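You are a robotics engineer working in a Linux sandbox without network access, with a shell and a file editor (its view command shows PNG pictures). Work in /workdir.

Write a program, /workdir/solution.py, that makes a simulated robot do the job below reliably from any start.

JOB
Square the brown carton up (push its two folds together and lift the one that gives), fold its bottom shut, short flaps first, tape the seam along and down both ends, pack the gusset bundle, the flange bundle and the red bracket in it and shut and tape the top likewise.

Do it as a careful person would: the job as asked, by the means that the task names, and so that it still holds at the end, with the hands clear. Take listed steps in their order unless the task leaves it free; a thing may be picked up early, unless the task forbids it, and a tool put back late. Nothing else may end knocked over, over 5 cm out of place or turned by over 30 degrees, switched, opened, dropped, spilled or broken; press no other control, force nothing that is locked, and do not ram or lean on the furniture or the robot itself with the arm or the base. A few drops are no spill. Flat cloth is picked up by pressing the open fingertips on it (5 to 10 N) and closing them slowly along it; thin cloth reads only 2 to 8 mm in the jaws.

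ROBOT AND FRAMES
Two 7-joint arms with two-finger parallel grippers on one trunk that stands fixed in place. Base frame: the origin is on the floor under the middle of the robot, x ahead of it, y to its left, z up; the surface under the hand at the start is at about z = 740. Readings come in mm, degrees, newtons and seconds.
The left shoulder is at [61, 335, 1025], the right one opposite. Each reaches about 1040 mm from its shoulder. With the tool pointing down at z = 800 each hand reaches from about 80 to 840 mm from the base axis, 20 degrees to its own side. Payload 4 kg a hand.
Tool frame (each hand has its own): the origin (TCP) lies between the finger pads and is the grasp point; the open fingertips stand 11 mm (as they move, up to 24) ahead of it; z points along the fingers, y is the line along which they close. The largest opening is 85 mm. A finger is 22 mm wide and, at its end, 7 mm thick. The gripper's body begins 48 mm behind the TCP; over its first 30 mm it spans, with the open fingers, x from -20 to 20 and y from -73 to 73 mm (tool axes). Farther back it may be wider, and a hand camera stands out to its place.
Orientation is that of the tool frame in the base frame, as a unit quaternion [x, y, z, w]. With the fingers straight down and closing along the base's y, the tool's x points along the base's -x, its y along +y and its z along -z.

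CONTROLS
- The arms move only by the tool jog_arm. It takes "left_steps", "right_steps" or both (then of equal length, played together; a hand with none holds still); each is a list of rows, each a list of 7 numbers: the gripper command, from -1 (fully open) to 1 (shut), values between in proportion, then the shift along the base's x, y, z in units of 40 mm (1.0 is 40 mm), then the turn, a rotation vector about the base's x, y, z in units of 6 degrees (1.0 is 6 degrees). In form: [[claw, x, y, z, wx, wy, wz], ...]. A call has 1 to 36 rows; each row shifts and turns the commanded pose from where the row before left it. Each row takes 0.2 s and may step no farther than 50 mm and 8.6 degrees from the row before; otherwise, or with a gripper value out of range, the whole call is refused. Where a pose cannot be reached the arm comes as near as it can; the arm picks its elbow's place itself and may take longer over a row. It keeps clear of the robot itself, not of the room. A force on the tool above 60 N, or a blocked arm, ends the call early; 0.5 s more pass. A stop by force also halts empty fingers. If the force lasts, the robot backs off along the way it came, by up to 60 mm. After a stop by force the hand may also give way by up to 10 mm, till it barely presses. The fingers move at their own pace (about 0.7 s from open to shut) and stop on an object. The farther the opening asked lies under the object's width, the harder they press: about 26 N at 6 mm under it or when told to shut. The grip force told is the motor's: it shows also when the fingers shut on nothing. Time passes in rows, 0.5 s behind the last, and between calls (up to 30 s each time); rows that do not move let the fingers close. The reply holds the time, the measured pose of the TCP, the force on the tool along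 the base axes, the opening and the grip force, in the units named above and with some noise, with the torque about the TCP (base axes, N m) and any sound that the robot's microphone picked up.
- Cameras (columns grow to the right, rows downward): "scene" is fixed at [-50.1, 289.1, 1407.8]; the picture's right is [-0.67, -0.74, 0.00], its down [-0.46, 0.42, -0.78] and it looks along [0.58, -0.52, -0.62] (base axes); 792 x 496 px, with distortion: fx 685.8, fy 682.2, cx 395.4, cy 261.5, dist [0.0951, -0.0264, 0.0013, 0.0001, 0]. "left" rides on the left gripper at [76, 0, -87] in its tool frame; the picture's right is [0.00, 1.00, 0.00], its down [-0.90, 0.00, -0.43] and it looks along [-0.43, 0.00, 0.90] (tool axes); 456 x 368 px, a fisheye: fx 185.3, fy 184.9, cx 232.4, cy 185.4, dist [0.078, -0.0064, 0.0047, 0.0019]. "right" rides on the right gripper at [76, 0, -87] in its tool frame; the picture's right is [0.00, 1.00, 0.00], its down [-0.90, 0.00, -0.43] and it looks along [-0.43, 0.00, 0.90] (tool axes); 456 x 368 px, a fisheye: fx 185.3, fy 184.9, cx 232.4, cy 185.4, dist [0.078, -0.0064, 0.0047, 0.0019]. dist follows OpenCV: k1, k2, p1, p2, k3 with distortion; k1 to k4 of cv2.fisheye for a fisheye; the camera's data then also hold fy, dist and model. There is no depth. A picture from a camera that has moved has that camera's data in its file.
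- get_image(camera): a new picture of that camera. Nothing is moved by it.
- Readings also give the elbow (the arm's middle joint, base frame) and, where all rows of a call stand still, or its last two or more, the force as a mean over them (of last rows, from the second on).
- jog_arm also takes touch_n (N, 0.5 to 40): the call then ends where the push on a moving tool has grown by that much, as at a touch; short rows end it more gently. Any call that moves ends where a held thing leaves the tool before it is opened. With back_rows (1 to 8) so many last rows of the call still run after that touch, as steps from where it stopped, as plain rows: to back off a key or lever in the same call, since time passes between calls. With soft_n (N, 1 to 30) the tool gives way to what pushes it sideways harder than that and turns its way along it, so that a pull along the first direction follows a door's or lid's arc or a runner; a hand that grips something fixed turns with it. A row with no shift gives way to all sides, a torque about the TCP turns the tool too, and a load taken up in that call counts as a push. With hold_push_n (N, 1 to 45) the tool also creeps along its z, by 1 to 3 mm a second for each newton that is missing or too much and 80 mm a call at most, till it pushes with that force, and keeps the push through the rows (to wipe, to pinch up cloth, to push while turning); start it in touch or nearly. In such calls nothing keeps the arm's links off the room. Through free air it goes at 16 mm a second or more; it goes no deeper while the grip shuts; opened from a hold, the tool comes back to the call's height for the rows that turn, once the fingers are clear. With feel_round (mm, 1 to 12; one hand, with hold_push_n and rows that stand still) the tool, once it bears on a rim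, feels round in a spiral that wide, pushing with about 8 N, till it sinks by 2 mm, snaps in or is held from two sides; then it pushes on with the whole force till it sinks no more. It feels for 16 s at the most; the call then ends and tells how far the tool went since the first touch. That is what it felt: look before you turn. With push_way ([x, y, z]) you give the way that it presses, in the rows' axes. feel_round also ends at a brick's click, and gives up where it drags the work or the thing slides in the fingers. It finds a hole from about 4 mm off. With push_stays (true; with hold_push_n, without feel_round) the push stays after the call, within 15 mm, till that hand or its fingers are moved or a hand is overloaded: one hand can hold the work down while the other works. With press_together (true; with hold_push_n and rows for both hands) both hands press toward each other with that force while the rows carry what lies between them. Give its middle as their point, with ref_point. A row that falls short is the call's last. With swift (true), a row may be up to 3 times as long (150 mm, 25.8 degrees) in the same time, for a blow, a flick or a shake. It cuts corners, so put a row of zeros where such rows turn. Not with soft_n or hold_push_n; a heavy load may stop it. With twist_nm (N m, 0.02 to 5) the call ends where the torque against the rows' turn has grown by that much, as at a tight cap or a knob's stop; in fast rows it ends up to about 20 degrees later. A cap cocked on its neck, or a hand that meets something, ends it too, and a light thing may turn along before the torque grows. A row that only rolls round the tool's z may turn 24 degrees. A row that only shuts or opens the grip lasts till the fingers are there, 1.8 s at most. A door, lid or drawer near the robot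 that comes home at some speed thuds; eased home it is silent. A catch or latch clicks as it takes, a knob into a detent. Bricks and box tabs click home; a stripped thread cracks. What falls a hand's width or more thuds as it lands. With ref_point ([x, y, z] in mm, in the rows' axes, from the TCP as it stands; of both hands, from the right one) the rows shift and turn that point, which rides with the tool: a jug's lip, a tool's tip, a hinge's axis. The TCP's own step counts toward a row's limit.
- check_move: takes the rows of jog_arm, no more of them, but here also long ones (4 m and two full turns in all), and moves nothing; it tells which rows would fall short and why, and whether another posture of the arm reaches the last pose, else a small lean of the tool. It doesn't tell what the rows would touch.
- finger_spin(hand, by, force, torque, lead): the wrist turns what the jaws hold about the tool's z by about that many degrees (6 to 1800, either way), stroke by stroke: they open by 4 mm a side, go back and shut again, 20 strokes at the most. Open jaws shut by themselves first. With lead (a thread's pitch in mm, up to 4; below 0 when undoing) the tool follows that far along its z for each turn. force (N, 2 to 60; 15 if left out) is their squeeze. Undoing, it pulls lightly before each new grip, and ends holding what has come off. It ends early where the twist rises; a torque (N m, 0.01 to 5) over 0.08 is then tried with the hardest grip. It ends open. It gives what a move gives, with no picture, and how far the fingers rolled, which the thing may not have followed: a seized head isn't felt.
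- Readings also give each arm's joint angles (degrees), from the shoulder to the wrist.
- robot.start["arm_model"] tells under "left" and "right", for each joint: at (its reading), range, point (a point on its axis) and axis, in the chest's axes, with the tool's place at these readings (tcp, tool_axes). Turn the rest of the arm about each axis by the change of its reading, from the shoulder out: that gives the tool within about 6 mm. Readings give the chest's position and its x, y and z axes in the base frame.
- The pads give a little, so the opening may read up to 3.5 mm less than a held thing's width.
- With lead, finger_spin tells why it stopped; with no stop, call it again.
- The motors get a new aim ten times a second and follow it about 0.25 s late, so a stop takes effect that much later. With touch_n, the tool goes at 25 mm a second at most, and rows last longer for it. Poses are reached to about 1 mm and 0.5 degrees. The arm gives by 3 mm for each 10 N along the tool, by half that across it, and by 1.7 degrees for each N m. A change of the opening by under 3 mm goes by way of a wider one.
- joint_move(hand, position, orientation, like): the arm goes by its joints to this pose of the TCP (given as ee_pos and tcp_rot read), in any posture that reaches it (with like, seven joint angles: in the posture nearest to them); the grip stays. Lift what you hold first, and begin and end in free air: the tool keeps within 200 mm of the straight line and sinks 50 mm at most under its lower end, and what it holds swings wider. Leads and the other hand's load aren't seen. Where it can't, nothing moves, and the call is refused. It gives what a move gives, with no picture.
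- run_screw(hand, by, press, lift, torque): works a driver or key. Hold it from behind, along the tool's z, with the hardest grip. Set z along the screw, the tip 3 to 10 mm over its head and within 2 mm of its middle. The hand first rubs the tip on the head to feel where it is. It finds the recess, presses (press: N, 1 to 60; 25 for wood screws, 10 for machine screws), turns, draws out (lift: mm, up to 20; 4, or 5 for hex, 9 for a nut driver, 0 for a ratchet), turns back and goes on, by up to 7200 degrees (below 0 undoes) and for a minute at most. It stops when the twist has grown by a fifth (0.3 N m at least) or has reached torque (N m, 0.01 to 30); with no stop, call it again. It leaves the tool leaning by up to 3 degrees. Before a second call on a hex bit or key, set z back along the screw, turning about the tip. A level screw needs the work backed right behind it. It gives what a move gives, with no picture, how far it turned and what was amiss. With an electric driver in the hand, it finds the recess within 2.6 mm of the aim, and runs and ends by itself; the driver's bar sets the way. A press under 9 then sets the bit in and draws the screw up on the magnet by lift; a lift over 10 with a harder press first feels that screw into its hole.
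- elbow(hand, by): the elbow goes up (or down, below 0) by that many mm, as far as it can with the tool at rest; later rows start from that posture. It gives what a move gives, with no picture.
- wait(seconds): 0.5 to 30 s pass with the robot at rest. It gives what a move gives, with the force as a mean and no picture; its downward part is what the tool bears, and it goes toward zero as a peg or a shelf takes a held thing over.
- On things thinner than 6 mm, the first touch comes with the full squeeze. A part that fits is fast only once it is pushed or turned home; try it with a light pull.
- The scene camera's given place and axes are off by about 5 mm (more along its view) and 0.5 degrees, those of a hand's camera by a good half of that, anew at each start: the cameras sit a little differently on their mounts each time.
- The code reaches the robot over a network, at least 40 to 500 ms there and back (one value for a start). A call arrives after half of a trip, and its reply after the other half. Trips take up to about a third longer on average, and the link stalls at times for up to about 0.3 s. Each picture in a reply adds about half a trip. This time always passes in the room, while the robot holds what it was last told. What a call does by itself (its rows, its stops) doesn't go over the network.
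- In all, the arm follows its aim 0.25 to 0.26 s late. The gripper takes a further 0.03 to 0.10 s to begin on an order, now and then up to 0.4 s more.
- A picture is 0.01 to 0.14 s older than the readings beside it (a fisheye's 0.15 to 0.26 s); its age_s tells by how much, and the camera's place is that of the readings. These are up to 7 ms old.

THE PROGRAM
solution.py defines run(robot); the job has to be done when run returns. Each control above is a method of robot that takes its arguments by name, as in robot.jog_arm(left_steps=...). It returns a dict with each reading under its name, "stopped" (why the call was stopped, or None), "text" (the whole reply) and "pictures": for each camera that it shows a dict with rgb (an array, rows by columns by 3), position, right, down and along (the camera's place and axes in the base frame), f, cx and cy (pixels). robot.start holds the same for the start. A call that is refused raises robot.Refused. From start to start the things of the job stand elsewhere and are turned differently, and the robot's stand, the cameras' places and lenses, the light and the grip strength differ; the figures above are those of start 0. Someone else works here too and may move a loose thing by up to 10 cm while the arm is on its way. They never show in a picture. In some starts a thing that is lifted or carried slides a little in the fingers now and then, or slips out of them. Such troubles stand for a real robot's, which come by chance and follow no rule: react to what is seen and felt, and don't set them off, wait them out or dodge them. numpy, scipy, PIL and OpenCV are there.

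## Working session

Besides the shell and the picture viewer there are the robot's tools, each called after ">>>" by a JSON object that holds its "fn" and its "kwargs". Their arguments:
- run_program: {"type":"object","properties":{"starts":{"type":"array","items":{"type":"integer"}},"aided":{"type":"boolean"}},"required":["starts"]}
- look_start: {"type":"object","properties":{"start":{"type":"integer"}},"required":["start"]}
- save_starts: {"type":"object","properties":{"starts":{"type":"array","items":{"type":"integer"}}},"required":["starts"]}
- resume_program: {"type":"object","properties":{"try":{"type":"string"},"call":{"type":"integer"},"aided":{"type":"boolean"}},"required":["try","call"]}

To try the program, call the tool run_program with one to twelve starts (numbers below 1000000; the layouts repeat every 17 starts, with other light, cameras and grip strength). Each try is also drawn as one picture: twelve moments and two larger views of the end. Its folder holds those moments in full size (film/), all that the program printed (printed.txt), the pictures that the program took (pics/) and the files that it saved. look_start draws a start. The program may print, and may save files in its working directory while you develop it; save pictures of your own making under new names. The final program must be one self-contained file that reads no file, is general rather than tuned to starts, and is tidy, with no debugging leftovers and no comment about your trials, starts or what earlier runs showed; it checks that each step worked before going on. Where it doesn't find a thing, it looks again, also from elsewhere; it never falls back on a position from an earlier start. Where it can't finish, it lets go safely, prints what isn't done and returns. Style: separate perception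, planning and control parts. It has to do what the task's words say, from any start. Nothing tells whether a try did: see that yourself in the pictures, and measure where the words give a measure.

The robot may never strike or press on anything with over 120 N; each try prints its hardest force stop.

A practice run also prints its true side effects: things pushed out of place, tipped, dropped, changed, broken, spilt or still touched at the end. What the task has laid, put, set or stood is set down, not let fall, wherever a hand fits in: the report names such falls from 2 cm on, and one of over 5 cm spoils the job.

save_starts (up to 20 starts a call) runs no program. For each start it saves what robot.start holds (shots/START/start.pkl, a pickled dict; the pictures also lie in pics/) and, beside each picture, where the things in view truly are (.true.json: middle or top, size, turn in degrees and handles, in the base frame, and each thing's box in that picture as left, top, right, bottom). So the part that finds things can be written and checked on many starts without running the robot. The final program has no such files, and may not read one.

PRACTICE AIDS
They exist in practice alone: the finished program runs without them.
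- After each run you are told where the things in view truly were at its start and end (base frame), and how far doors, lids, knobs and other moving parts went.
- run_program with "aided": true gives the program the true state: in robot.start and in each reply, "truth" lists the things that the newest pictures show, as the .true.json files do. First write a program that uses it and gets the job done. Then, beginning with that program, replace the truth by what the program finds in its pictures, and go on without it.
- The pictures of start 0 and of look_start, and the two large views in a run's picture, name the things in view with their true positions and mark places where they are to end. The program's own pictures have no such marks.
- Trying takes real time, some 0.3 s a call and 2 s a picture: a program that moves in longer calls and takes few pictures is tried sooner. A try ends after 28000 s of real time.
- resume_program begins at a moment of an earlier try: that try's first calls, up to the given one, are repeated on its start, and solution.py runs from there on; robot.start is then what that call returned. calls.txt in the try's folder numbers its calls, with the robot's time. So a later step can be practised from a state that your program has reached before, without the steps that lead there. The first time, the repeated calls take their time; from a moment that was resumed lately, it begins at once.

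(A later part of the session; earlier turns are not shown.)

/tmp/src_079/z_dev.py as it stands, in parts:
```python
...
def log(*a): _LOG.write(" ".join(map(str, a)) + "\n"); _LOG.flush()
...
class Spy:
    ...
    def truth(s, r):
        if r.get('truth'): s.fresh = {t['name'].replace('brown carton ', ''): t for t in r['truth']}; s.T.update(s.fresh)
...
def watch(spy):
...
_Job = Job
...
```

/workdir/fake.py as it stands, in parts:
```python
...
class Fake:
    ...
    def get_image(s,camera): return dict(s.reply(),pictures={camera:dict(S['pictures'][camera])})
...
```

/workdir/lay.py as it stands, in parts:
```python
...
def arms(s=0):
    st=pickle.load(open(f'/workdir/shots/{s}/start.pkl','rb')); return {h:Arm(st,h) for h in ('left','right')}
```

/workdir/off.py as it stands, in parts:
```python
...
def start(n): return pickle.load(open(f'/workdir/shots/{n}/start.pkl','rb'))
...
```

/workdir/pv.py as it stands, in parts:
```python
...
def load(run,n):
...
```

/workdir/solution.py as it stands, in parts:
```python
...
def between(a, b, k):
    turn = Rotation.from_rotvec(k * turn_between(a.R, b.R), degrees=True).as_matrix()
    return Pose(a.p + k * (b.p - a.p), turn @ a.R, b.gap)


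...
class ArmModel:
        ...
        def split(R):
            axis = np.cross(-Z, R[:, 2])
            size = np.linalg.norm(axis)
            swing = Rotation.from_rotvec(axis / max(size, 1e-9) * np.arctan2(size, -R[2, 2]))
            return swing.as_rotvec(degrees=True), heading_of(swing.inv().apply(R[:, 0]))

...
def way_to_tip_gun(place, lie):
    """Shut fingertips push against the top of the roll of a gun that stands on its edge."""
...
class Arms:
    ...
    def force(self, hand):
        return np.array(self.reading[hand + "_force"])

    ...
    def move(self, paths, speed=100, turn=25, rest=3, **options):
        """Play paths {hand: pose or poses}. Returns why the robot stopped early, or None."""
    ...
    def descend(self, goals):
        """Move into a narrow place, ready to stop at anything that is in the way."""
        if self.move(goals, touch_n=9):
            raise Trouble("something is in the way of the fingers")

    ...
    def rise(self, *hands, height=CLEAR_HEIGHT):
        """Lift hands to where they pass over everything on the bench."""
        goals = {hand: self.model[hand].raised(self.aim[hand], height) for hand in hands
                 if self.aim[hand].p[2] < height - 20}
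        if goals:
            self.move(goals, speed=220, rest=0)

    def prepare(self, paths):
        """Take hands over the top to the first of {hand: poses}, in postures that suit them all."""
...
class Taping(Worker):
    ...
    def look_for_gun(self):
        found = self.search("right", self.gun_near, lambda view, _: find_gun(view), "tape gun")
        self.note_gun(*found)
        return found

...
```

```bash
cd /workdir; cat build.sh; cat src/z_dev.py; echo ------; cat t2.py; echo ------; cat t.py; cat src/f_control.py
```

```text
#!/bin/bash
# build.sh [test file]: final program without an argument, else with the dev tail and the test
cd /workdir
cat src/[a-y]_*.py > solution.py
if [ -n "$1" ]; then cat src/z_dev.py "$1" >> solution.py; fi
python3 -m py_compile solution.py


# ======================================= DEV ==================================================
import pickle, os, glob, sys, traceback, time
np.set_printoptions(precision=1, suppress=True, linewidth=200)
_LOG = open('log.txt', 'a')
def log(*a): _LOG.write(" ".join(map(str, a)) + "\n"); _LOG.flush()
_print = print
def print(*a): _print(*a); log('PRINT', *a)
def _pack(v):
    if isinstance(v, tuple): return ('T', type(v).__name__, tuple(v))
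    if isinstance(v, dict): return ('D', [(_pack(k), _pack(x)) for k, x in v.items()])
    return ('V', v)
def _unpack(v):
    return globals()[v[1]](*v[2]) if v[0] == 'T' else {_unpack(k): _unpack(x) for k, x in v[1]} if v[0] == 'D' else v[1]
class Spy:
    def __init__(s, robot, n=0):
        s.r = robot; s.Refused = robot.Refused; s.start = dict(robot.start); s.n = n; s.T = {}; s.job = None; s.fresh = {}; s.tag = ''
        s.truth(s.start); os.makedirs('st', exist_ok=True); os.makedirs('ds', exist_ok=True)
    def truth(s, r):
        if r.get('truth'): s.fresh = {t['name'].replace('brown carton ', ''): t for t in r['truth']}; s.T.update(s.fresh)
    def save(s):
        j = s.job
        if j: pickle.dump((_pack({k: v for k, v in vars(j.arms).items() if k in ('aim', 'mount_error', 'emptied_over')}), _pack({k: v for k, v in vars(j).items() if k not in ("arms", "steps")})), open(f'st/{s.n}.pkl', 'wb'))
    def __getattr__(s, name):
        def call(**kw):
            s.save()
            try: r = getattr(s.r, name)(**kw)
            except s.Refused as e: log('REFUSED', name, e); raise
            s.n += 1; s.truth(r)
            names = []; f = sys._getframe(1)
            while f:
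                if (hasattr(_Job, f.f_code.co_name) and f.f_code.co_name not in ('attempt', 'perform')) or f.f_code.co_name == 'press': names.append(f.f_code.co_name)
                f = f.f_back
            s.tag = '<'.join(names[:2])
            if name == 'get_image':
                h = kw['camera']; pic = dict(r['pictures'][h]); rgb = pic.pop('rgb'); cv2.imwrite(f'ds/{s.n}.png', np.ascontiguousarray(rgb[..., ::-1])); j = s.job
                pickle.dump(dict(pic=pic, camera=h, tag='<'.join(names), truth=s.fresh, hand=tuple(j.arms.pose(h)), error=j.arms.mount_error[h],
                                 carton=tuple(j.carton), shape=j.shape and tuple(j.shape)), open(f'ds/{s.n}.pkl', 'wb'))
                return r
            hs = [h for h in HANDS if h + '_steps' in kw or kw.get('hand') == h] or HANDS
            msg = f"[{s.n}] {s.tag}{'' if name=='jog_arm' else ' '+name} {r['t']:.0f}s"
            for h in hs: msg += f" | {h[0]} {np.array(r[h+'_ee_pos']).round().astype(int)} F{np.array(r[h+'_force'])} g{r[h+'_opening']:.0f}/{r[h+'_gripper_force']:.0f} q{np.array(r[h+'_joint angles']).round().astype(int)}"
            head = ' / '.join(l for l in r['text'].split('\n') if l and not l.startswith(('t: ', 'left_', 'right_', 'chest', 'truth', 'left joints', 'right joints', 'stops so far')))[:130]
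            log(' '.join(msg.split()).replace('[ ', '['), ('!! ' + head) if head else '')
            return r
        return call
def true_carton(T, guess):
    P = lambda k, f='centre': np.array(T[k][f], float)
    shear = next((v for v in (T.get('left wall', {}).get('now'), T.get('right wall', {}).get('now'), 180 - T['back wall']['now'] if 'back wall' in T else None) if v is not None), None)
    if 'brown carton' not in T: return None
    b = T['brown carton']; yaw = nearest_turn(b['yaw'], guess.yaw, 180)
    if b['tilt'] < 45: return Place(np.array([*b['centre'][:2], BENCH]), yaw), Shape(LYING, 2.0 if shear is None else shear)
    z = b['centre'][2]; end = 'bottom' if z > 830 else 'top'
    sh = 90.0 if shear is None else shear
    if end == 'top': sh = 180 - sh
    o = P('brown carton') + (heading(yaw + 90) * 77 + heading(yaw) * 75 * cos(sh)) * (1 if end == 'bottom' else -1)
    if 'left wall' in T and 'right wall' in T: o = (P('left wall') + P('right wall')) / 2
    ang = lambda ks: (lambda v: float(np.mean(v)) if v else None)([T[f'{k} {end} flap']['now'] for k in ks if f'{k} {end} flap' in T])
    s, l = ang(('left', 'right')), ang(('front', 'back')); st = INVERTED if end == 'bottom' else UPRIGHT
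    return Place(np.array([*o[:2], st]), yaw), Shape(st, sh, 90.0 if s is None else s, 0.0 if l is None else l, bool(l and l > 80))
def true_hold(g, hand):
    o = hand.R.T @ (np.array(g['centre']) - hand.p); h = hand.R.T @ (np.array(g['handles'][0]) - hand.p); d = o - h
    b = np.degrees(np.arctan2(d[2], d[0])); p = -gun_hold(b, 0, 0).R @ o
    return b, p
def _pl(p): return p and f'{p.origin.round().astype(int)} {p.yaw:.1f}'
def watch(spy):
    G = globals(); old = {k: G[k] for k in ('sure_of', 'find_carton', 'find_gun', 'find_gun_again', 'find_hold', 'find_good', 'area_packed', 'tape_contrasts')}; S = []
    def sure_of(fits, least): S.append([round(float(f[0]), 2) for f in sorted(fits, key=lambda f: -f[0])[:2]]); return old['sure_of'](fits, least)
    def err(p, q): return f' ERR {q.local(p.origin).round().astype(int)} {nearest_turn(p.yaw - q.yaw, 0, 180):.1f}' if p else f' TRUE {_pl(q)}'
    def thing(name): g = spy.fresh.get(name); return g and Place(np.array(g['centre'], float), g['yaw'])
    def find_carton(views, guess, shapes, *a):
        S.clear(); r = old['find_carton'](views, guess, shapes, *a); t = true_carton(spy.fresh, r[0] if r else guess)
        log(f'   @{spy.n} carton', S, r and _pl(r[0]), r and np.round(r[1][1:]).astype(int), (err(r and r[0], t[0]) + f' {np.round(t[1][1:4]).astype(int)}') if t else ''); return r
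    def gun_log(name, *a):
        S.clear(); r = old[name](*a); t = thing('red tape gun')
        log(f'   @{spy.n} {name}', S, r and (_pl(r[0]), 'lie', [i for i, l in enumerate(GUN_LIES) if l is r[1]]), err(r and r[0], t) + f" tilt {spy.fresh['red tape gun']['tilt']}" if t else ''); return r
    find_gun, find_gun_again = partial(gun_log, 'find_gun'), partial(gun_log, 'find_gun_again')
    def find_hold(view):
        S.clear(); r = old['find_hold'](view); g = spy.fresh.get('red tape gun')
        log(f'   @{spy.n} hold', S, r and (round(float(slant_of(r)), 1), r.p), ('TRUE %.1f %s' % true_hold(g, view.hand)) if g else ''); return r
    def find_good(good, *a):
        S.clear(); r = old['find_good'](good, *a); t = thing(good.name); log(f'   @{spy.n} {good.name}', S, _pl(r), err(r, t) + f" tilt {spy.fresh[good.name]['tilt']}" if t else ''); return r
    def area_packed(*a): r = old['area_packed'](*a); log(f'   @{spy.n} area', a[0], round(r)); return r
    def tape_contrasts(*a):
        r = old['tape_contrasts'](*a)
        if sys._getframe(1).f_code.co_name == 'is_taped': log(f'   @{spy.n} tape', (r * 100).round().astype(int))
        return r
    G.update({k: v for k, v in locals().items() if k in old})
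_Job = Job
def drive(robot, src=None, n=0, first=0, last=99):
    """Run steps first..last, optionally resuming from call n of run src."""
    spy = Spy(robot, n)
    if src:
        S = pickle.load(open('/workdir/shots/0/start.pkl', 'rb')); spy.start.setdefault('arm_model', S['arm_model']); spy.start['pictures'] = S['pictures']
        globals()['mount_error'] = lambda *a: np.zeros(3)
    job = _Job(spy); spy.job = job; watch(spy); log('mount', job.arms.mount_error)
    if src:
        a, j = pickle.load(open(glob.glob(f'/workdir/runs/{src}/st/{n}.pkl')[0], 'rb'))
        vars(job.arms).update(_unpack(a)); vars(job).update(_unpack(j))
    steps = job.steps()
    def wrap(i, step):
        def go():
            log(f'=== step {i} {step.name} from call {spy.n}'); step.act()
        return step._replace(act=go)
    job.steps = lambda: [wrap(i, s) for i, s in enumerate(steps) if first <= i <= last]
    class J(_Job):
        def __new__(cls, robot): return job
    globals()['Job'] = J
    try: _run(spy)
    except Exception: log(traceback.format_exc()); raise
    finally: spy.save(); globals()['Job'] = _Job
_run = run
------
START = int(os.getcwd().split('start')[-1]) if 'start' in os.getcwd() else 0
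def probe(job):
    arms = job.arms
    def show(label):
        r = arms.robot.r.get_image(camera='scene'); arms.robot.truth(r); T = arms.robot.fresh
        sh = [T[k].get('now') for k in ('left wall', 'right wall') if k in T]
        log('   @@', label, 'shear', sh[:1], 'tilt', T.get('brown carton', {}).get('tilt'), 'z', {k: T[k]['centre'][2] for k in ('brown carton', 'left wall', 'back wall', 'right wall') if k in T}, 'F', [arms.force(h) @ job.carton.R for h in HANDS])
    raising = squaring(job.carton, 2)[0]
    arms.move(on_folds(job.carton, 2, -9, -9)); show('beside')
    arms.play(on_folds(job.carton, 2, 18, 13), speed=25); show('pressed')
    for i in range(5):
        arms.move(raising[i], speed=40, rest=2); show(f'step {i}')
    arms.move(on_folds(job.carton.moved(40), 45, -12, -12))
def run(robot):
    _Job.steps = lambda self: [Step('probe', lambda: probe(self), lambda: True)]
    drive(robot, f'074_start{START}', {123: 11}.get(START, 10))
------
START = int(os.getcwd().split('start')[-1]) if 'start' in os.getcwd() else 0
def gun_truth(job, label):
    g = job.arms.robot.T.get('red tape gun'); log('   @@', label, g and {k: g[k] for k in ('centre', 'yaw', 'tilt', 'handles') if k in g})
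def drop_on(job, path, k):
    arms = job.arms
    rows = arms.rows({'right': path}, 150, 30, 3)[0]['right']; i = int(k * (len(rows) - 3))
    rows = rows[:i] + [[0.1] + r[1:] for r in rows[i:i + 3]]
    for f in range(0, len(rows), 36): arms.note(arms.robot.jog_arm(right_steps=rows[f:f + 36]))
    arms.take_aim_from_readings('right'); arms.grip('right', 0); arms.emptied_over['right'] = np.array([*arms.pose('right').p[:2], BENCH])
def gun_drops(job, plan):
    arms = job.arms
    for phase, k in plan:
        if arms.robot.n > 270: return
        def act():
            job.slide_to(TAPING_SPOT); place = job.take_gun(*job.look_for_gun())
            H = lambda rolls: [hand_for_roll(job.carton, r, job.hold) for r in rolls]
            low = way_to_carton(place, job.carton, job.hold)
            if phase == 'to': drop_on(job, low + H(TO_SEAM), k)
            else:
                arms.play({'right': low + H(FROM_SEAM[::-1])}, speed=150, turn=30)
                drop_on(job, H(FROM_SEAM[1:]) + low[::-1], k)
            job.withdraw(); job.put_gun_down(); return True
        log(f'=== drop {phase} {k} from call {arms.robot.n}')
        job.attempt(Step('drop', 0, 0), act); arms.robot.T.pop('red tape gun', None)
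        arms.rise(*HANDS); job.attempt(Step('look', 0, 0), lambda: (job.look_for_gun(), arms.robot.get_image(camera='right'))); gun_truth(job, f'landed {phase} {k}')
        globals()['ATTEMPTS'] = 3
        if not job.perform(Step('put back', job.return_gun, job.gun_is_back)): gun_truth(job, 'stuck'); return
        job.look_for_carton(job.shape)
GUN = {126: [('to', 1), ('to', .75), ('to', .97)], 127: [('to', 1), ('to', .8), ('back', .62)],
       128: [('to', .97), ('to', .66), ('to', 1)], 129: [('to', .95), ('back', .66), ('to', .78)],
       130: [('to', .77), ('to', 1), ('to', .68)], 131: [('to', .68), ('to', 1), ('to', .83)],
       132: [('to', .74), ('to', .98), ('back', .6)], 133: [('back', .66), ('to', 1), ('to', .72)],
       134: [('to', 1), ('to', .7), ('to', .92)], 135: [('to', .8), ('to', 1), ('back', .7)]}
def run(robot):
    if START in GUN:
        old = _Job.steps
        def steps(self): return old(self)[:4] + [Step('drops', lambda: gun_drops(self, GUN[START]), lambda: True)]
        _Job.steps = steps
    drive(robot)
# =============================================================================================
# Control
# =============================================================================================
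ROW_TIME, ROW_SHIFT, ROW_TURN, MOST_ROWS = 0.2, 40.0, 6.0, 36


class Arms:
    """Turns hand paths into robot calls and keeps track of where the hands were told to be."""

    def __init__(self, robot):
        self.robot = robot
        self.reading = robot.start
        self.model = {hand: ArmModel(robot.start, hand) for hand in HANDS}
        self.aim = {hand: self.pose(hand)._replace(gap=FULL_GAP) for hand in HANDS}
        self.mount_error = {hand: mount_error(robot.start["pictures"][hand], self.pose(hand))
                            for hand in HANDS}
        self.heard = ""
        self.emptied_over = {}      # the point of the bench over which each hand last lost its load

    # ---- readings
    def pose(self, hand):
        return Pose(np.array(self.reading[hand + "_ee_pos"]),
                    Rotation.from_quat(self.reading[hand + "_tcp_rot"]).as_matrix(), self.gap(hand))

    def force(self, hand):
        return np.array(self.reading[hand + "_force"])

    def joints(self, hand):
        return np.array(self.reading[hand + "_joint angles"])

    def gap(self, hand):
        return self.reading[hand + "_opening"]

    def squeeze(self, hand):
        return self.reading[hand + "_gripper_force"]

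    def holds(self, hand):
        return self.gap(hand) > 12 and self.squeeze(hand) > 4

    def view(self, hand):
        picture = self.robot.get_image(camera=hand)["pictures"][hand]
        return View(picture, self.pose(hand), self.mount_error[hand])

    def note(self, reading):
        loaded = [hand for hand in HANDS if self.holds(hand)]
        self.reading = reading
        self.heard += " " + str(reading.get("heard") or "")
        for hand in loaded:
            if not self.holds(hand):
                self.emptied_over[hand] = np.array([*self.pose(hand).p[:2], BENCH])

    def wait(self, seconds):
        self.note(self.robot.wait(seconds=seconds))

    def take_aim_from_readings(self, *hands):
        for hand in hands:
            self.aim[hand] = self.pose(hand)._replace(gap=self.aim[hand].gap)

    # ---- motion
    def rows(self, paths, speed, turn, rest):
        """Rows that play the hands' paths together, and the aims that they end at."""
        aim, rows = {hand: self.aim[hand] for hand in paths}, {hand: [] for hand in paths}
        for goals in zip(*paths.values()):
            steps = {hand: (goal.p - aim[hand].p, turn_between(aim[hand].R, goal.R))
                     for hand, goal in zip(paths, goals)}
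            time = max(max(np.linalg.norm(shift) / speed, np.linalg.norm(spin) / turn)
                       for shift, spin in steps.values())
            count = max(1, int(np.ceil(time / ROW_TIME - 1e-6)))
            for hand, goal in zip(paths, goals):
                aim[hand] = goal._replace(gap=aim[hand].gap if goal.gap is None else goal.gap)
                shift, spin = steps[hand]
                row = [1 - 2 * aim[hand].gap / FULL_GAP,
                       *(shift / count / ROW_SHIFT), *(spin / count / ROW_TURN)]
                rows[hand] += [[float(v) for v in row]] * count
        for hand in paths:
            rows[hand] += [rows[hand][-1][:1] + [0.0] * 6] * rest
        return rows, aim

    def move(self, paths, speed=100, turn=25, rest=3, **options):
        """Play paths {hand: pose or poses}. Returns why the robot stopped early, or None."""
        paths = {hand: [path] if isinstance(path, Pose) else path for hand, path in paths.items()}
        rows, aim = self.rows(paths, speed, turn, rest)
        for first in range(0, len(next(iter(rows.values()))), MOST_ROWS):
            steps = {hand + "_steps": rows[hand][first:first + MOST_ROWS] for hand in rows}
            self.note(self.robot.jog_arm(**steps, **options))
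            if self.reading["stopped"]:
                break
        self.aim.update(aim)
        if self.reading["stopped"]:
            self.take_aim_from_readings(*HANDS)
        elif "out of reach" in self.reading["text"]:
            self.take_aim_from_readings(*paths)
            return "out of reach"
        return self.reading["stopped"]

    def play(self, paths, **options):
        """Play paths that must run to their end."""
        stop = self.move(paths, **options)
        if stop:
            raise Trouble(f"a hand was stopped ({stop})")

    def fly(self, goals, speed=220, turn=40, rest=3):
        flights = {hand: self.model[hand].flight(self.joints(hand), self.aim[hand], goal)
                   for hand, goal in goals.items()}
        count = max(map(len, flights.values()))
        return self.move({hand: resampled(self.aim[hand], flight, count)
                          for hand, flight in flights.items()}, speed, turn, rest)

    def go(self, goals, **options):
        """Take hands through free air to {hand: pose}, and make sure that they get there."""
        for _ in range(4):
            stop = self.fly(goals, **options)
            if stop and "limit" in stop:
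                raise Trouble(f"a hand met something on its way ({stop})")
            off = [hand for hand, goal in goals.items()
                   if np.linalg.norm(self.pose(hand).p - goal.p) > 4
                   or np.linalg.norm(turn_between(self.pose(hand).R, goal.R)) > 1.2]
            if not off:
                return
            self.take_aim_from_readings(*off)
        raise Trouble(f"the {off[0]} hand cannot get to where it is needed")

    def descend(self, goals):
        """Move into a narrow place, ready to stop at anything that is in the way."""
        if self.move(goals, touch_n=9):
            raise Trouble("something is in the way of the fingers")

    def grip(self, hand, gap, rest=4):
        self.move({hand: self.aim[hand]._replace(gap=gap)}, rest=rest)

    def rise(self, *hands, height=CLEAR_HEIGHT):
        """Lift hands to where they pass over everything on the bench."""
        goals = {hand: self.model[hand].raised(self.aim[hand], height) for hand in hands
                 if self.aim[hand].p[2] < height - 20}
        if goals:
            self.move(goals, speed=220, rest=0)

    def prepare(self, paths):
        """Take hands over the top to the first of {hand: poses}, in postures that suit them all."""
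        self.rise(*paths)
        highs = {hand: self.model[hand].raised(path[0]) for hand, path in paths.items()}
        for hand, path in paths.items():
            model, q, aim = self.model[hand], self.joints(hand), self.aim[hand]
            room = model.ease(q, [aim, *model.flight(q, aim, highs[hand]), *path])
            if room < 10:
                posture, best = model.best_posture([highs[hand], *path])
                if best > room + 2:
                    self.change_posture(hand, highs[hand], posture)
        firsts = {hand: path[0] for hand, path in paths.items()}
        if any(np.linalg.norm(highs[hand].p - firsts[hand].p) > 1 for hand in paths):
            self.fly(highs, rest=0)
        self.go(firsts)

    def swing_elbow(self, hand, swivel):
        posture = self.model[hand].posture(self.aim[hand], swivel)
        if np.abs(posture - self.joints(hand)).max() > 10:
            self.change_posture(hand, self.aim[hand], posture)

    def change_posture(self, hand, pose, like):
        try:
            self.note(self.robot.joint_move(
                hand=hand, position=pose.p.tolist(), like=like.tolist(),
                orientation=Rotation.from_matrix(pose.R).as_quat().tolist()))
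        except self.robot.Refused:
            return
        self.aim[hand] = pose._replace(gap=self.aim[hand].gap)
        if self.reading["stopped"]:
            self.take_aim_from_readings(*HANDS)


class Roller:
    """Runs the roller of the held gun over the carton.

    The robot keeps up the push by itself. Each roll goes on from where the last one ended, so
    what the hand creeps for that carries over and makes up for errors in what was seen.
    """

    def __init__(self, arms, carton, hold, roll):
        self.arms, self.carton, self.hold, self.roll = arms, carton, hold, roll
        self.weight, self.gap = arms.force("right") * Z, arms.gap("right")

    def drift(self, hand):
        return hand.p - hand_for_roll(self.carton, self.roll, self.hold).p

    def glide(self, *rolls, rest=3, **options):
        drift, path = self.drift(self.arms.aim["right"]), []
        for goal in rolls:
            count = int(abs(goal.pitch - self.roll.pitch) / 3) + 1
            path += [hand_for_roll(self.carton,
                                   Roll(*(a + k * (b - a) for a, b in zip(self.roll, goal))),
                                   self.hold) for k in np.linspace(0, 1, count + 1)[1:]]
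            self.roll = goal
        self.arms.play({"right": [shifted(pose, drift) for pose in path]},
                       speed=30, turn=14, rest=rest, **options)
        if abs(self.arms.gap("right") - self.gap) > 6:
            raise Trouble("the tape gun has given way in the fingers")
        if np.linalg.norm(self.drift(self.arms.pose("right"))) > 28:
            raise Trouble("the roller does not meet the carton where it should")

    def press(self, *rolls):
        """Roll on through these, pushing as each says."""
        for roll in rolls:
            wanted, normal = np.linalg.norm(roll.push), self.carton.R @ unit(roll.push)
            for _ in range(3):
                self.glide(roll, rest=5, push_way=(-normal).tolist(), hold_push_n=float(wanted))
                if (self.arms.force("right") - self.weight) @ normal > 0.7 * wanted:
                    break


def resampled(start, path, count):
    """The path from `start` as `count` evenly spread poses."""
    poses = [start] + path
    marks = np.linspace(0, len(path), count + 1)[1:]
    firsts = np.minimum(marks.astype(int), len(path) - 1)
    return [between(poses[i], poses[i + 1], mark - i) for i, mark in zip(firsts, marks)]
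```

```bash
cd /workdir; cp solution.py /tmp/solution_079.py; cat > t2.py <<'E'
START = int(os.getcwd().split('start')[-1]) if 'start' in os.getcwd() else 0
def fresh_job(robot, n):
    spy = Spy(robot, n)
    S = pickle.load(open('/workdir/shots/0/start.pkl', 'rb')); spy.start.setdefault('arm_model', S['arm_model']); spy.start['pictures'] = S['pictures']
    globals()['mount_error'] = lambda *a: np.zeros(3)
    job = _Job(spy); spy.job = job; watch(spy); return job
def gun_truth(job, label, cam='scene'):
    r = job.arms.robot.r.get_image(camera=cam); job.arms.robot.truth(r)
    g = job.arms.robot.fresh.get('red tape gun'); log('   @@', label, g and {k: g[k] for k in ('centre', 'yaw', 'tilt', 'handles') if k in g}, 'F', job.arms.force('right'))
def run(robot):
    job = fresh_job(robot, 198); arms = job.arms
    gun_truth(job, 'start', 'right')
    place, lie = job.look_for_gun()
    _, beside, pushed = way = way_to_tip_gun(place, lie)
    arms.prepare({"right": way}); arms.descend({"right": beside}); gun_truth(job, 'beside', 'right')
    for k in np.linspace(0, 1, 7)[1:]:
        arms.move({'right': between(beside, pushed, k)}, touch_n=9); gun_truth(job, f'k {k:.2f}', 'right')
    arms.rise('right'); gun_truth(job, 'end', 'right')
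E
./build.sh t2.py
```

```text
(no output)
```

>>> {"fn": "resume_program", "kwargs": {"try": "079_start205", "call": 198, "aided": true}}

```text
start 205: the program ran to its end; ended at 593 s after 28 calls; force stops 0; side effects: none; picture: runs/080_start205/film.png
truly, at the start (base frame, mm): gusset bundle middle [311.0, 7.0, 754.0], turned -89.0 degrees; brown carton inside top [323.0, -200.0, 818.0], turned -97.0 degrees; flange bundle middle [406.0, 8.0, 757.0], turned -89.0 degrees; red bracket middle [501.0, 9.0, 763.0], turned -89.0 degrees; green goods tray middle [406.0, 8.0, 745.0], turned -89.0 degrees; red tape gun middle [452.0, -542.0, 769.0], turned -12.0 degrees; brown carton back top flap middle [434.0, -364.0, 751.0], turned to 0.0 degrees (shut 90.0, open 0.0); brown carton right top flap middle [426.0, -398.0, 744.0], turned to -0.0 degrees (shut 90.0, open 0.0); brown carton back wall middle [348.0, -354.0, 751.0], turned to 178.0 degrees (shut 90.0, open 0.0); brown carton right wall middle [344.0, -389.0, 744.0], turned to 2.0 degrees (shut 90.0, open 0.0); brown carton left wall middle [369.0, -170.0, 748.0], turned to 2.0 degrees (shut 90.0, open 0.0); brown carton left bottom flap middle [287.0, -160.0, 748.0], turned to 0.0 degrees (shut 90.0, open 0.0); brown carton left top flap middle [451.0, -179.0, 748.0], turned to 0.0 degrees (shut 90.0, open 0.0); brown carton right bottom flap middle [262.0, -379.0, 744.0], turned to -0.0 degrees (shut 90.0, open 0.0); brown carton back bottom flap middle [262.0, -344.0, 751.0], turned to 0.0 degrees (shut 90.0, open 0.0); brown carton front bottom flap middle [280.0, -195.0, 742.0], turned to 0.0 degrees (shut 90.0, open 0.0)
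truly, at the end (base frame, mm): brown carton middle [377.0, -162.0, 864.0], turned -141.0 degrees; gusset bundle middle [311.0, 7.0, 754.0], turned -89.0 degrees; brown carton inside top [425.0, -222.0, 906.0], turned -141.0 degrees; flange bundle middle [406.0, 8.0, 757.0], turned -89.0 degrees; red bracket middle [501.0, 9.0, 763.0], turned -89.0 degrees; red tape gun middle [483.0, -521.0, 786.0], turned 5.0 degrees; brown carton back wall middle [473.0, -282.0, 864.0], turned to 90.5 degrees (shut 90.0, open 0.0); brown carton back bottom flap middle [449.0, -253.0, 912.0], turned to 90.7 degrees (shut 90.0, open 0.0); green goods tray middle [406.0, 8.0, 745.0], turned -89.0 degrees; brown carton right bottom flap middle [368.0, -269.0, 903.0], turned to 97.2 degrees (shut 90.0, open 0.0); brown carton left bottom flap middle [482.0, -176.0, 904.0], turned to 97.1 degrees (shut 90.0, open 0.0); brown carton front bottom flap middle [401.0, -192.0, 912.0], turned to 90.7 degrees (shut 90.0, open 0.0); brown carton right wall middle [338.0, -293.0, 864.0], turned to 89.5 degrees (shut 90.0, open 0.0); brown carton left wall middle [512.0, -152.0, 864.0], turned to 89.5 degrees (shut 90.0, open 0.0); brown carton back top flap middle [472.0, -282.0, 778.0], turned to 1.6 degrees (shut 90.0, open 0.0); brown carton front top flap middle [377.0, -163.0, 778.0], turned to 0.6 degrees (shut 90.0, open 0.0)
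truly, parts that move: brown carton back top flap turns from 90 (shut) to 0 (open) degrees: 0 at the start, 0 to 1.8 on the way, 1.6 at the end; brown carton right top flap turns from 90 (shut) to 0 (open) degrees: -0 at the start, -0 to -0 on the way, -0 at the end; brown carton back wall turns from 90 (shut) to 0 (open) degrees: 178 at the start, 45 to 178 on the way, 90.5 at the end; brown carton right wall turns from 90 (shut) to 0 (open) degrees: 2 at the start, 2 to 135 on the way, 89.5 at the end; brown carton left wall turns from 90 (shut) to 0 (open) degrees: 2 at the start, 2 to 135 on the way, 89.5 at the end; brown carton left bottom flap turns from 90 (shut) to 0 (open) degrees: 0 at the start, 0 to 160 on the way, 97.1 at the end; brown carton left top flap turns from 90 (shut) to 0 (open) degrees: 0 at the start, 0 to 0 on the way, -0 at the end; brown carton right bottom flap turns from 90 (shut) to 0 (open) degrees: -0 at the start, -0 to 159.7 on the way, 97.2 at the end
```

```bash
cd /workdir; cat runs/080_start205/log.txt | cut -c1-250
```

```text
   @@ start {'centre': [477.0, -566.0, 786.0], 'yaw': -12.0, 'tilt': 90, 'handles': [[387.0, -548.0, 758.0]]} F [-0.8 -0.1 -0.6]
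[199] search<look_for_gun 560s | r [364 -541 1074] F[-0.2 0.5 0.4] g85/0 q[-127 21 -106 107 19 59 5] 
[200] search<look_for_gun 562s | l [399 145 1076] F[-0.5 -0.6 0.1] g85/0 q[16 11 -15 89 3 80 -32] | r [428 -529 1074] F[-0.6 -0.4 -0.1] g85/0 q[-70 27 -66 82 25 86 -23] 
   @201 find_gun [[], []] None  TRUE [ 477 -566  786] -12.0 tilt 90
[202] search<look_for_gun 564s | l [399 145 1076] F[0. -0.6 -0.7] g85/0 q[16 11 -15 89 3 80 -32] | r [395 -410 1075] F[0.5 -0.4 -0.3] g85/0 q[-73 19 -78 94 18 82 -20] 
   @203 find_gun [[], [0.85, 0.71]] None  TRUE [ 477 -566  786] -12.0 tilt 90
[204] search<look_for_gun 568s | l [400 145 1076] F[0.6 0.3 -0.5] g85/0 q[16 11 -15 89 3 80 -32] | r [406 -649 1076] F[0.3 0.5 0.2] g85/0 q[-75 33 -60 72 28 90 -22] 
   @205 find_gun [[], []] None  TRUE [ 477 -566  786] -12.0 tilt 90
[206] search<look_for_gun 570s | l [400 145 1076] F[0.4 -0.7 -0.1] g85/0 q[16 11 -15 89 3 80 -32] | r [538 -532 1075] F[0.2 -0.2 0. ] g85/0 q[-49 40 -59 61 33 95 -22] 
   @207 find_gun [[], [0.96, 0.89]] ('[ 474 -566  769] 349.4', 'lie', [2])  ERR [ -3  -1 -17] 1.4 tilt 90
[208] 573s | r [501 -622 1075] F[0.4 -0.2 -0.3] g0/25 q[-60 42 -63 58 37 97 -1] 
[209] 575s | r [501 -623 929] F[-0.3 0.3 -0.9] g0/26 q[-63 49 -60 78 42 77 -8] 
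[210] 579s | r [500 -622 860] F[0.3 -0.3 -0.3] g0/26 q[-63 53 -57 84 46 68 -11] 
   @@ beside {'centre': [477.0, -566.0, 786.0], 'yaw': -12.0, 'tilt': 90, 'handles': [[387.0, -548.0, 758.0]]} F [ 0.3 -0.3 -0.3]
[211] 581s | r [501 -612 859] F[0.4 -0.8 0.4] g0/25 q[-62 53 -57 85 46 68 -13] 
   @@ k 0.17 {'centre': [477.0, -566.0, 786.0], 'yaw': -12.0, 'tilt': 90, 'handles': [[387.0, -548.0, 758.0]]} F [ 0.4 -0.8  0.4]
[212] 583s | r [503 -601 859] F[0.3 0.5 -0.1] g0/25 q[-61 52 -57 86 46 67 -14] 
   @@ k 0.33 {'centre': [478.0, -559.0, 786.0], 'yaw': -9.0, 'tilt': 90, 'handles': [[388.0, -545.0, 758.0]]} F [ 0.3  0.5 -0.1]
[213] 585s | r [505 -591 859] F[-0.3 -0.2 0.8] g0/25 q[-60 52 -57 86 46 67 -15] 
   @@ k 0.50 {'centre': [480.0, -550.0, 786.0], 'yaw': -6.0, 'tilt': 90, 'handles': [[390.0, -541.0, 758.0]]} F [-0.3 -0.2  0.8]
[214] 587s | r [507 -579 859] F[-1. -1.1 0.5] g0/26 q[-59 52 -56 87 45 66 -17] 
   @@ k 0.67 {'centre': [482.0, -540.0, 786.0], 'yaw': -2.0, 'tilt': 90, 'handles': [[391.0, -537.0, 758.0]]} F [-1.  -1.1  0.5]
[215] 589s | r [509 -569 859] F[-0.8 -0.4 0. ] g0/26 q[-59 52 -57 88 46 66 -18] 
   @@ k 0.83 {'centre': [483.0, -531.0, 786.0], 'yaw': 1.0, 'tilt': 90, 'handles': [[392.0, -533.0, 758.0]]} F [-0.8 -0.4  0. ]
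[216] 591s | r [512 -558 860] F[-0.3 0.3 0.5] g0/25 q[-58 51 -57 88 46 66 -20] 
   @@ k 1.00 {'centre': [483.0, -521.0, 786.0], 'yaw': 5.0, 'tilt': 90, 'handles': [[393.0, -529.0, 758.0]]} F [-0.3  0.3  0.5]
[217] 593s | r [513 -558 1075] F[0.3 -0.3 -0.2] g0/25 q[-56 40 -64 64 35 95 -9] 
   @@ end {'centre': [483.0, -521.0, 786.0], 'yaw': 5.0, 'tilt': 90, 'handles': [[393.0, -529.0, 758.0]]} F [ 0.3 -0.3 -0.2]
```

```bash
cd /workdir; for l in 2 3 4; do echo "lie $l"; grep -H "'lie', \[$l\]" runs/*/log.txt | cut -c1-190 | awk -F: '{c[$1]++; if (c[$1]<=2) print}' | head -14; done; echo; grep -H "tip_gun_over" runs/*/log.txt | cut -c1-150 | head -30
```

```text
lie 2
runs/064_start116/log.txt:   @95 find_gun [[], [0.91, 0.9]] ('[747 -65 769] 15.4', 'lie', [2]) 
runs/065_start126/log.txt:   @97 find_gun [[0.63], [0.9, 0.88]] ('[627  -3 769] 228.4', 'lie', [2])  ERR [-33   1 -23] -0.6 tilt 90
runs/080_start205/log.txt:   @207 find_gun [[], [0.96, 0.89]] ('[ 474 -566  769] 349.4', 'lie', [2])  ERR [ -3  -1 -17] 1.4 tilt 90
lie 3
runs/064_start114/log.txt:   @164 find_gun [[0.67], [0.95, 0.86]] ('[ 416 -761  769] 66.2', 'lie', [3])  ERR [  1   4 -20] -0.8 tilt 90
runs/064_start114/log.txt:   @166 find_gun [[0.63], [0.97, 0.95]] ('[ 418 -763  769] 68.6', 'lie', [3])  ERR [  0   1 -20] 1.6 tilt 90
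runs/064_start115/log.txt:   @91 find_gun [[0.7, 0.54], [0.91, 0.86]] ('[615 -68 769] 237.7', 'lie', [3])  ERR [ -3   3 -20] -1.3 tilt 90
runs/064_start115/log.txt:   @97 find_gun_again [[0.96, 0.88]] ('[614 -66 769] 238.9', 'lie', [3])  ERR [ -4   1 -20] -0.1 tilt 90
runs/064_start116/log.txt:   @98 find_gun [[0.65], [0.91, 0.83]] ('[677 -74 769] 186.9', 'lie', [3])  ERR [  9  -2 -43] 1.9 tilt 90
runs/064_start116/log.txt:   @101 find_gun_again [[0.85, 0.77]] ('[683 -70 769] 192.8', 'lie', [3])  ERR [  2  -5 -43] 7.8 tilt 90
runs/064_start117/log.txt:   @99 find_gun_again [[0.78, 0.76]] ('[ 504 -598  769] 8.3', 'lie', [3])  ERR [-49  -5   0] 8.3 tilt 0
runs/064_start118/log.txt:   @105 find_gun [[0.8, 0.54], [0.96, 0.93]] ('[644 -15 769] 296.5', 'lie', [3])  ERR [  3  21 -27] 3.5 tilt 119
runs/064_start118/log.txt:   @108 find_gun_again [[0.91, 0.88]] ('[646 -30 769] 297.7', 'lie', [3])  ERR [ 18  18 -27] 4.7 tilt 119
runs/064_start119/log.txt:   @94 find_gun [[0.69], [0.93, 0.86]] ('[696 -31 769] 196.1', 'lie', [3])  ERR [  2   3 -20] -0.9 tilt 90
runs/064_start119/log.txt:   @97 find_gun [[0.62], [0.9, 0.87]] ('[697 -31 769] 195.4', 'lie', [3])  ERR [  1   3 -20] -1.6 tilt 90
runs/065_start126/log.txt:   @94 find_gun [[0.63], [0.88, 0.84]] ('[611 -27 769] 227.3', 'lie', [3])  ERR [ -4   4 -23] -1.7 tilt 90
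runs/065_start126/log.txt:   @101 find_gun_again [[0.87, 0.83]] ('[608 -23 769] 231.1', 'lie', [3])  ERR [ -5  -1 -23] 2.1 tilt 90
runs/065_start127/log.txt:   @162 find_gun [[0.69, 0.64], [0.96, 0.81]] ('[521 -36 769] 317.9', 'lie', [3])  ERR [  0   4 -20] -1.1 tilt 90
lie 4
runs/064_start114/log.txt:   @116 find_gun_again [[0.79, 0.75]] ('[ 493 -647  769] 9.1', 'lie', [4])  ERR [ 3 10  0] 8.1 tilt 180
runs/064_start114/log.txt:   @174 find_gun [[0.65], [0.95, 0.92]] ('[ 424 -745  769] 66.2', 'lie', [4])  ERR [ 18   3 -20] -0.8 tilt 90
runs/064_start115/log.txt:   @94 find_gun [[0.68, 0.57], [0.95, 0.88]] ('[612 -73 769] 240.4', 'lie', [4])  ERR [  3   3 -20] 1.4 tilt 90
runs/064_start115/log.txt:   @102 find_gun [[0.72, 0.59], [0.9, 0.9]] ('[615 -64 769] 243.7', 'lie', [4])  ERR [ -7   3 -20] 2.7 tilt 90
runs/064_start118/log.txt:   @102 find_gun [[0.53], [0.95, 0.95]] ('[649 -25 769] 296.6', 'lie', [4])  ERR [ 13  23 -27] 3.6 tilt 119
runs/064_start118/log.txt:   @118 find_gun_again [[0.88, 0.88]] ('[640 -10 769] 300.6', 'lie', [4])  ERR [ -5  21 -25] 6.6 tilt 121
runs/065_start126/log.txt:   @188 find_gun_again [[0.79, 0.78]] ('[ 587 -505  769] 29.7', 'lie', [4])  ERR [-47  -6   0] 8.7 tilt 0
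runs/065_start129/log.txt:   @205 find_gun [[0.74, 0.63], [0.91, 0.88]] ('[624 -64 769] 251.9', 'lie', [4])  ERR [-18   1 -23] 1.9 tilt 90
runs/065_start133/log.txt:   @238 find_gun_again [[0.77, 0.75]] ('[ 507 -493  769] 0.7', 'lie', [4])  ERR [-35  -6   0] 8.7 tilt 0
runs/065_start134/log.txt:   @191 find_gun [[0.46], [0.91, 0.86]] ('[ 520 -199  769] 97.3', 'lie', [4])  ERR [-62 -22 -58] 19.3 tilt 90

runs/062_start85/log.txt:[296] tip_gun_over<get_gun_face_up 700s | r [624 -202 1075] F[-0.6 -0.5 -0.1] g0/27 q[-6 49 -64 44 44 104 40] 
runs/062_start85/log.txt:[297] tip_gun_over<get_gun_face_up 702s | r [710 -183 926] F[-0.1 -0.4 -0.3] g0/26 q[0 65 -58 36 51 94 44] 
runs/062_start85/log.txt:[298] tip_gun_over<get_gun_face_up 706s | r [712 -180 854] F[-0.2 -0.2 -0.7] g0/27 q[-3 69 -59 43 53 86 40] 
runs/062_start85/log.txt:[299] tip_gun_over<get_gun_face_up 710s | r [648 -162 854] F[-0.4 0. -0.4] g0/26 q[-7 64 -60 63 52 79 29] 
runs/062_start88/log.txt:[344] tip_gun_over<get_gun_face_up 882s | r [594 -102 1075] F[-0.1 0.8 -0.7] g0/19 q[10 44 -38 43 26 99 29] 
runs/062_start88/log.txt:[345] tip_gun_over<get_gun_face_up 884s | r [612 -94 924] F[0.2 -0.4 0.9] g0/19 q[8 50 -36 60 27 78 25] 
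runs/062_start88/log.txt:[346] tip_gun_over<get_gun_face_up 889s | r [613 -93 854] F[-0.3 0.3 -0.5] g0/19 q[7 54 -35 66 30 69 23] 
runs/062_start88/log.txt:[347] tip_gun_over<get_gun_face_up 893s | r [555 -66 853] F[-0.2 0. 0.2] g0/20 q[10 49 -35 76 29 63 16] 
runs/062_start93/log.txt:[257] tip_gun_over<get_gun_face_up joint_move 632s | r [597 -120 1075] F[0.5 -0.8 0.3] g85/0 q[1 52 -75 44 53 107 -1] 
runs/062_start93/log.txt:[258] tip_gun_over<get_gun_face_up 634s | r [597 -119 1075] F[-0.3 -0.6 -0.1] g0/21 q[1 52 -75 44 53 107 -1] 
runs/062_start93/log.txt:[259] tip_gun_over<get_gun_face_up 636s | r [699 -78 980] F[0.3 -0.7 -0.6] g0/22 q[22 70 -63 1 62 110 22] !! right hand out o
runs/062_start93/log.txt:[260] tip_gun_over<get_gun_face_up 637s | r [702 -77 977] F[-0.1 0.2 0.1] g0/22 q[22 70 -63 1 62 109 22] !! right hand out of
runs/062_start93/log.txt:[261] tip_gun_over<get_gun_face_up 638s | r [704 -76 972] F[0.3 -0.5 0.7] g0/22 q[22 70 -63 1 62 109 22] !! right hand out of
runs/062_start93/log.txt:[262] tip_gun_over<get_gun_face_up 639s | r [707 -75 970] F[0.7 0.4 -0.8] g0/22 q[22 70 -63 1 62 108 22] !! right hand out of
runs/062_start93/log.txt:[268] tip_gun_over<get_gun_face_up 648s | r [597 -121 1076] F[0.5 -0.4 0.6] g0/20 q[1 52 -72 44 51 107 -1] 
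runs/062_start93/log.txt:[269] tip_gun_over<get_gun_face_up 650s | r [699 -80 980] F[0.6 0.1 -0.6] g0/21 q[21 69 -61 2 60 110 21] !! right hand out of
runs/062_start93/log.txt:[270] tip_gun_over<get_gun_face_up 651s | r [702 -78 976] F[0.3 1.1 -0.8] g0/20 q[21 70 -60 1 60 109 21] !! right hand out of
runs/062_start93/log.txt:[271] tip_gun_over<get_gun_face_up 652s | r [705 -78 973] F[0. 0.4 0.2] g0/20 q[21 70 -60 2 60 108 21] !! right hand out of r
runs/062_start93/log.txt:[272] tip_gun_over<get_gun_face_up 653s | r [707 -76 969] F[0.6 0. 0.4] g0/20 q[21 70 -60 1 60 108 21] !! right hand out of r
runs/063_start103/log.txt:[185] tip_gun_over<get_gun_face_up 510s | r [600 -118 1075] F[0.9 0.3 -0.3] g0/16 q[9 44 -37 43 25 99 34] 
runs/063_start103/log.txt:[186] tip_gun_over<get_gun_face_up 512s | r [637 -103 924] F[-0.2 0.8 0. ] g0/17 q[8 53 -36 54 29 80 30] 
runs/063_start103/log.txt:[187] tip_gun_over<get_gun_face_up 516s | r [636 -102 855] F[0.9 1.2 -0.2] g0/16 q[7 56 -34 60 30 71 28] 
runs/063_start103/log.txt:[188] tip_gun_over<get_gun_face_up 520s | r [577 -77 854] F[-0.3 0.1 0.3] g0/17 q[9 51 -34 73 29 65 21] 
runs/063_start105/log.txt:[96] tip_gun_over<get_gun_face_up 305s | r [509 -174 1076] F[-0.4 -0.1 -0.5] g0/27 q[-17 41 -77 71 40 96 27] 
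runs/063_start105/log.txt:[97] tip_gun_over<get_gun_face_up 307s | r [508 -174 930] F[-0.3 -0.4 -0.1] g0/26 q[-19 49 -72 89 48 77 18] 
runs/063_start105/log.txt:[98] tip_gun_over<get_gun_face_up 309s | r [508 -174 930] F[-0.2 -0.5 0.6] g0/27 q[-18 49 -72 89 47 77 18] !! stopped in row
runs/063_start105/log.txt:[104] tip_gun_over<get_gun_face_up 320s | r [512 -175 1075] F[0.4 0.2 0.8] g0/27 q[-17 41 -77 71 40 96 28] 
runs/063_start105/log.txt:[105] tip_gun_over<get_gun_face_up 322s | r [511 -175 930] F[-0.4 -0.1 -0.1] g0/28 q[-19 49 -72 89 48 77 20] 
runs/063_start105/log.txt:[106] tip_gun_over<get_gun_face_up 325s | r [513 -175 900] F[-0.1 -1.2 2.3] g0/28 q[-18 51 -70 92 49 73 18] !! stopped in ro
runs/063_start107/log.txt:[234] tip_gun_over<get_gun_face_up 631s | r [568 -285 1077] F[0.2 0. 1.7] g0/25 q[-26 46 -78 63 45 100 19] 
```

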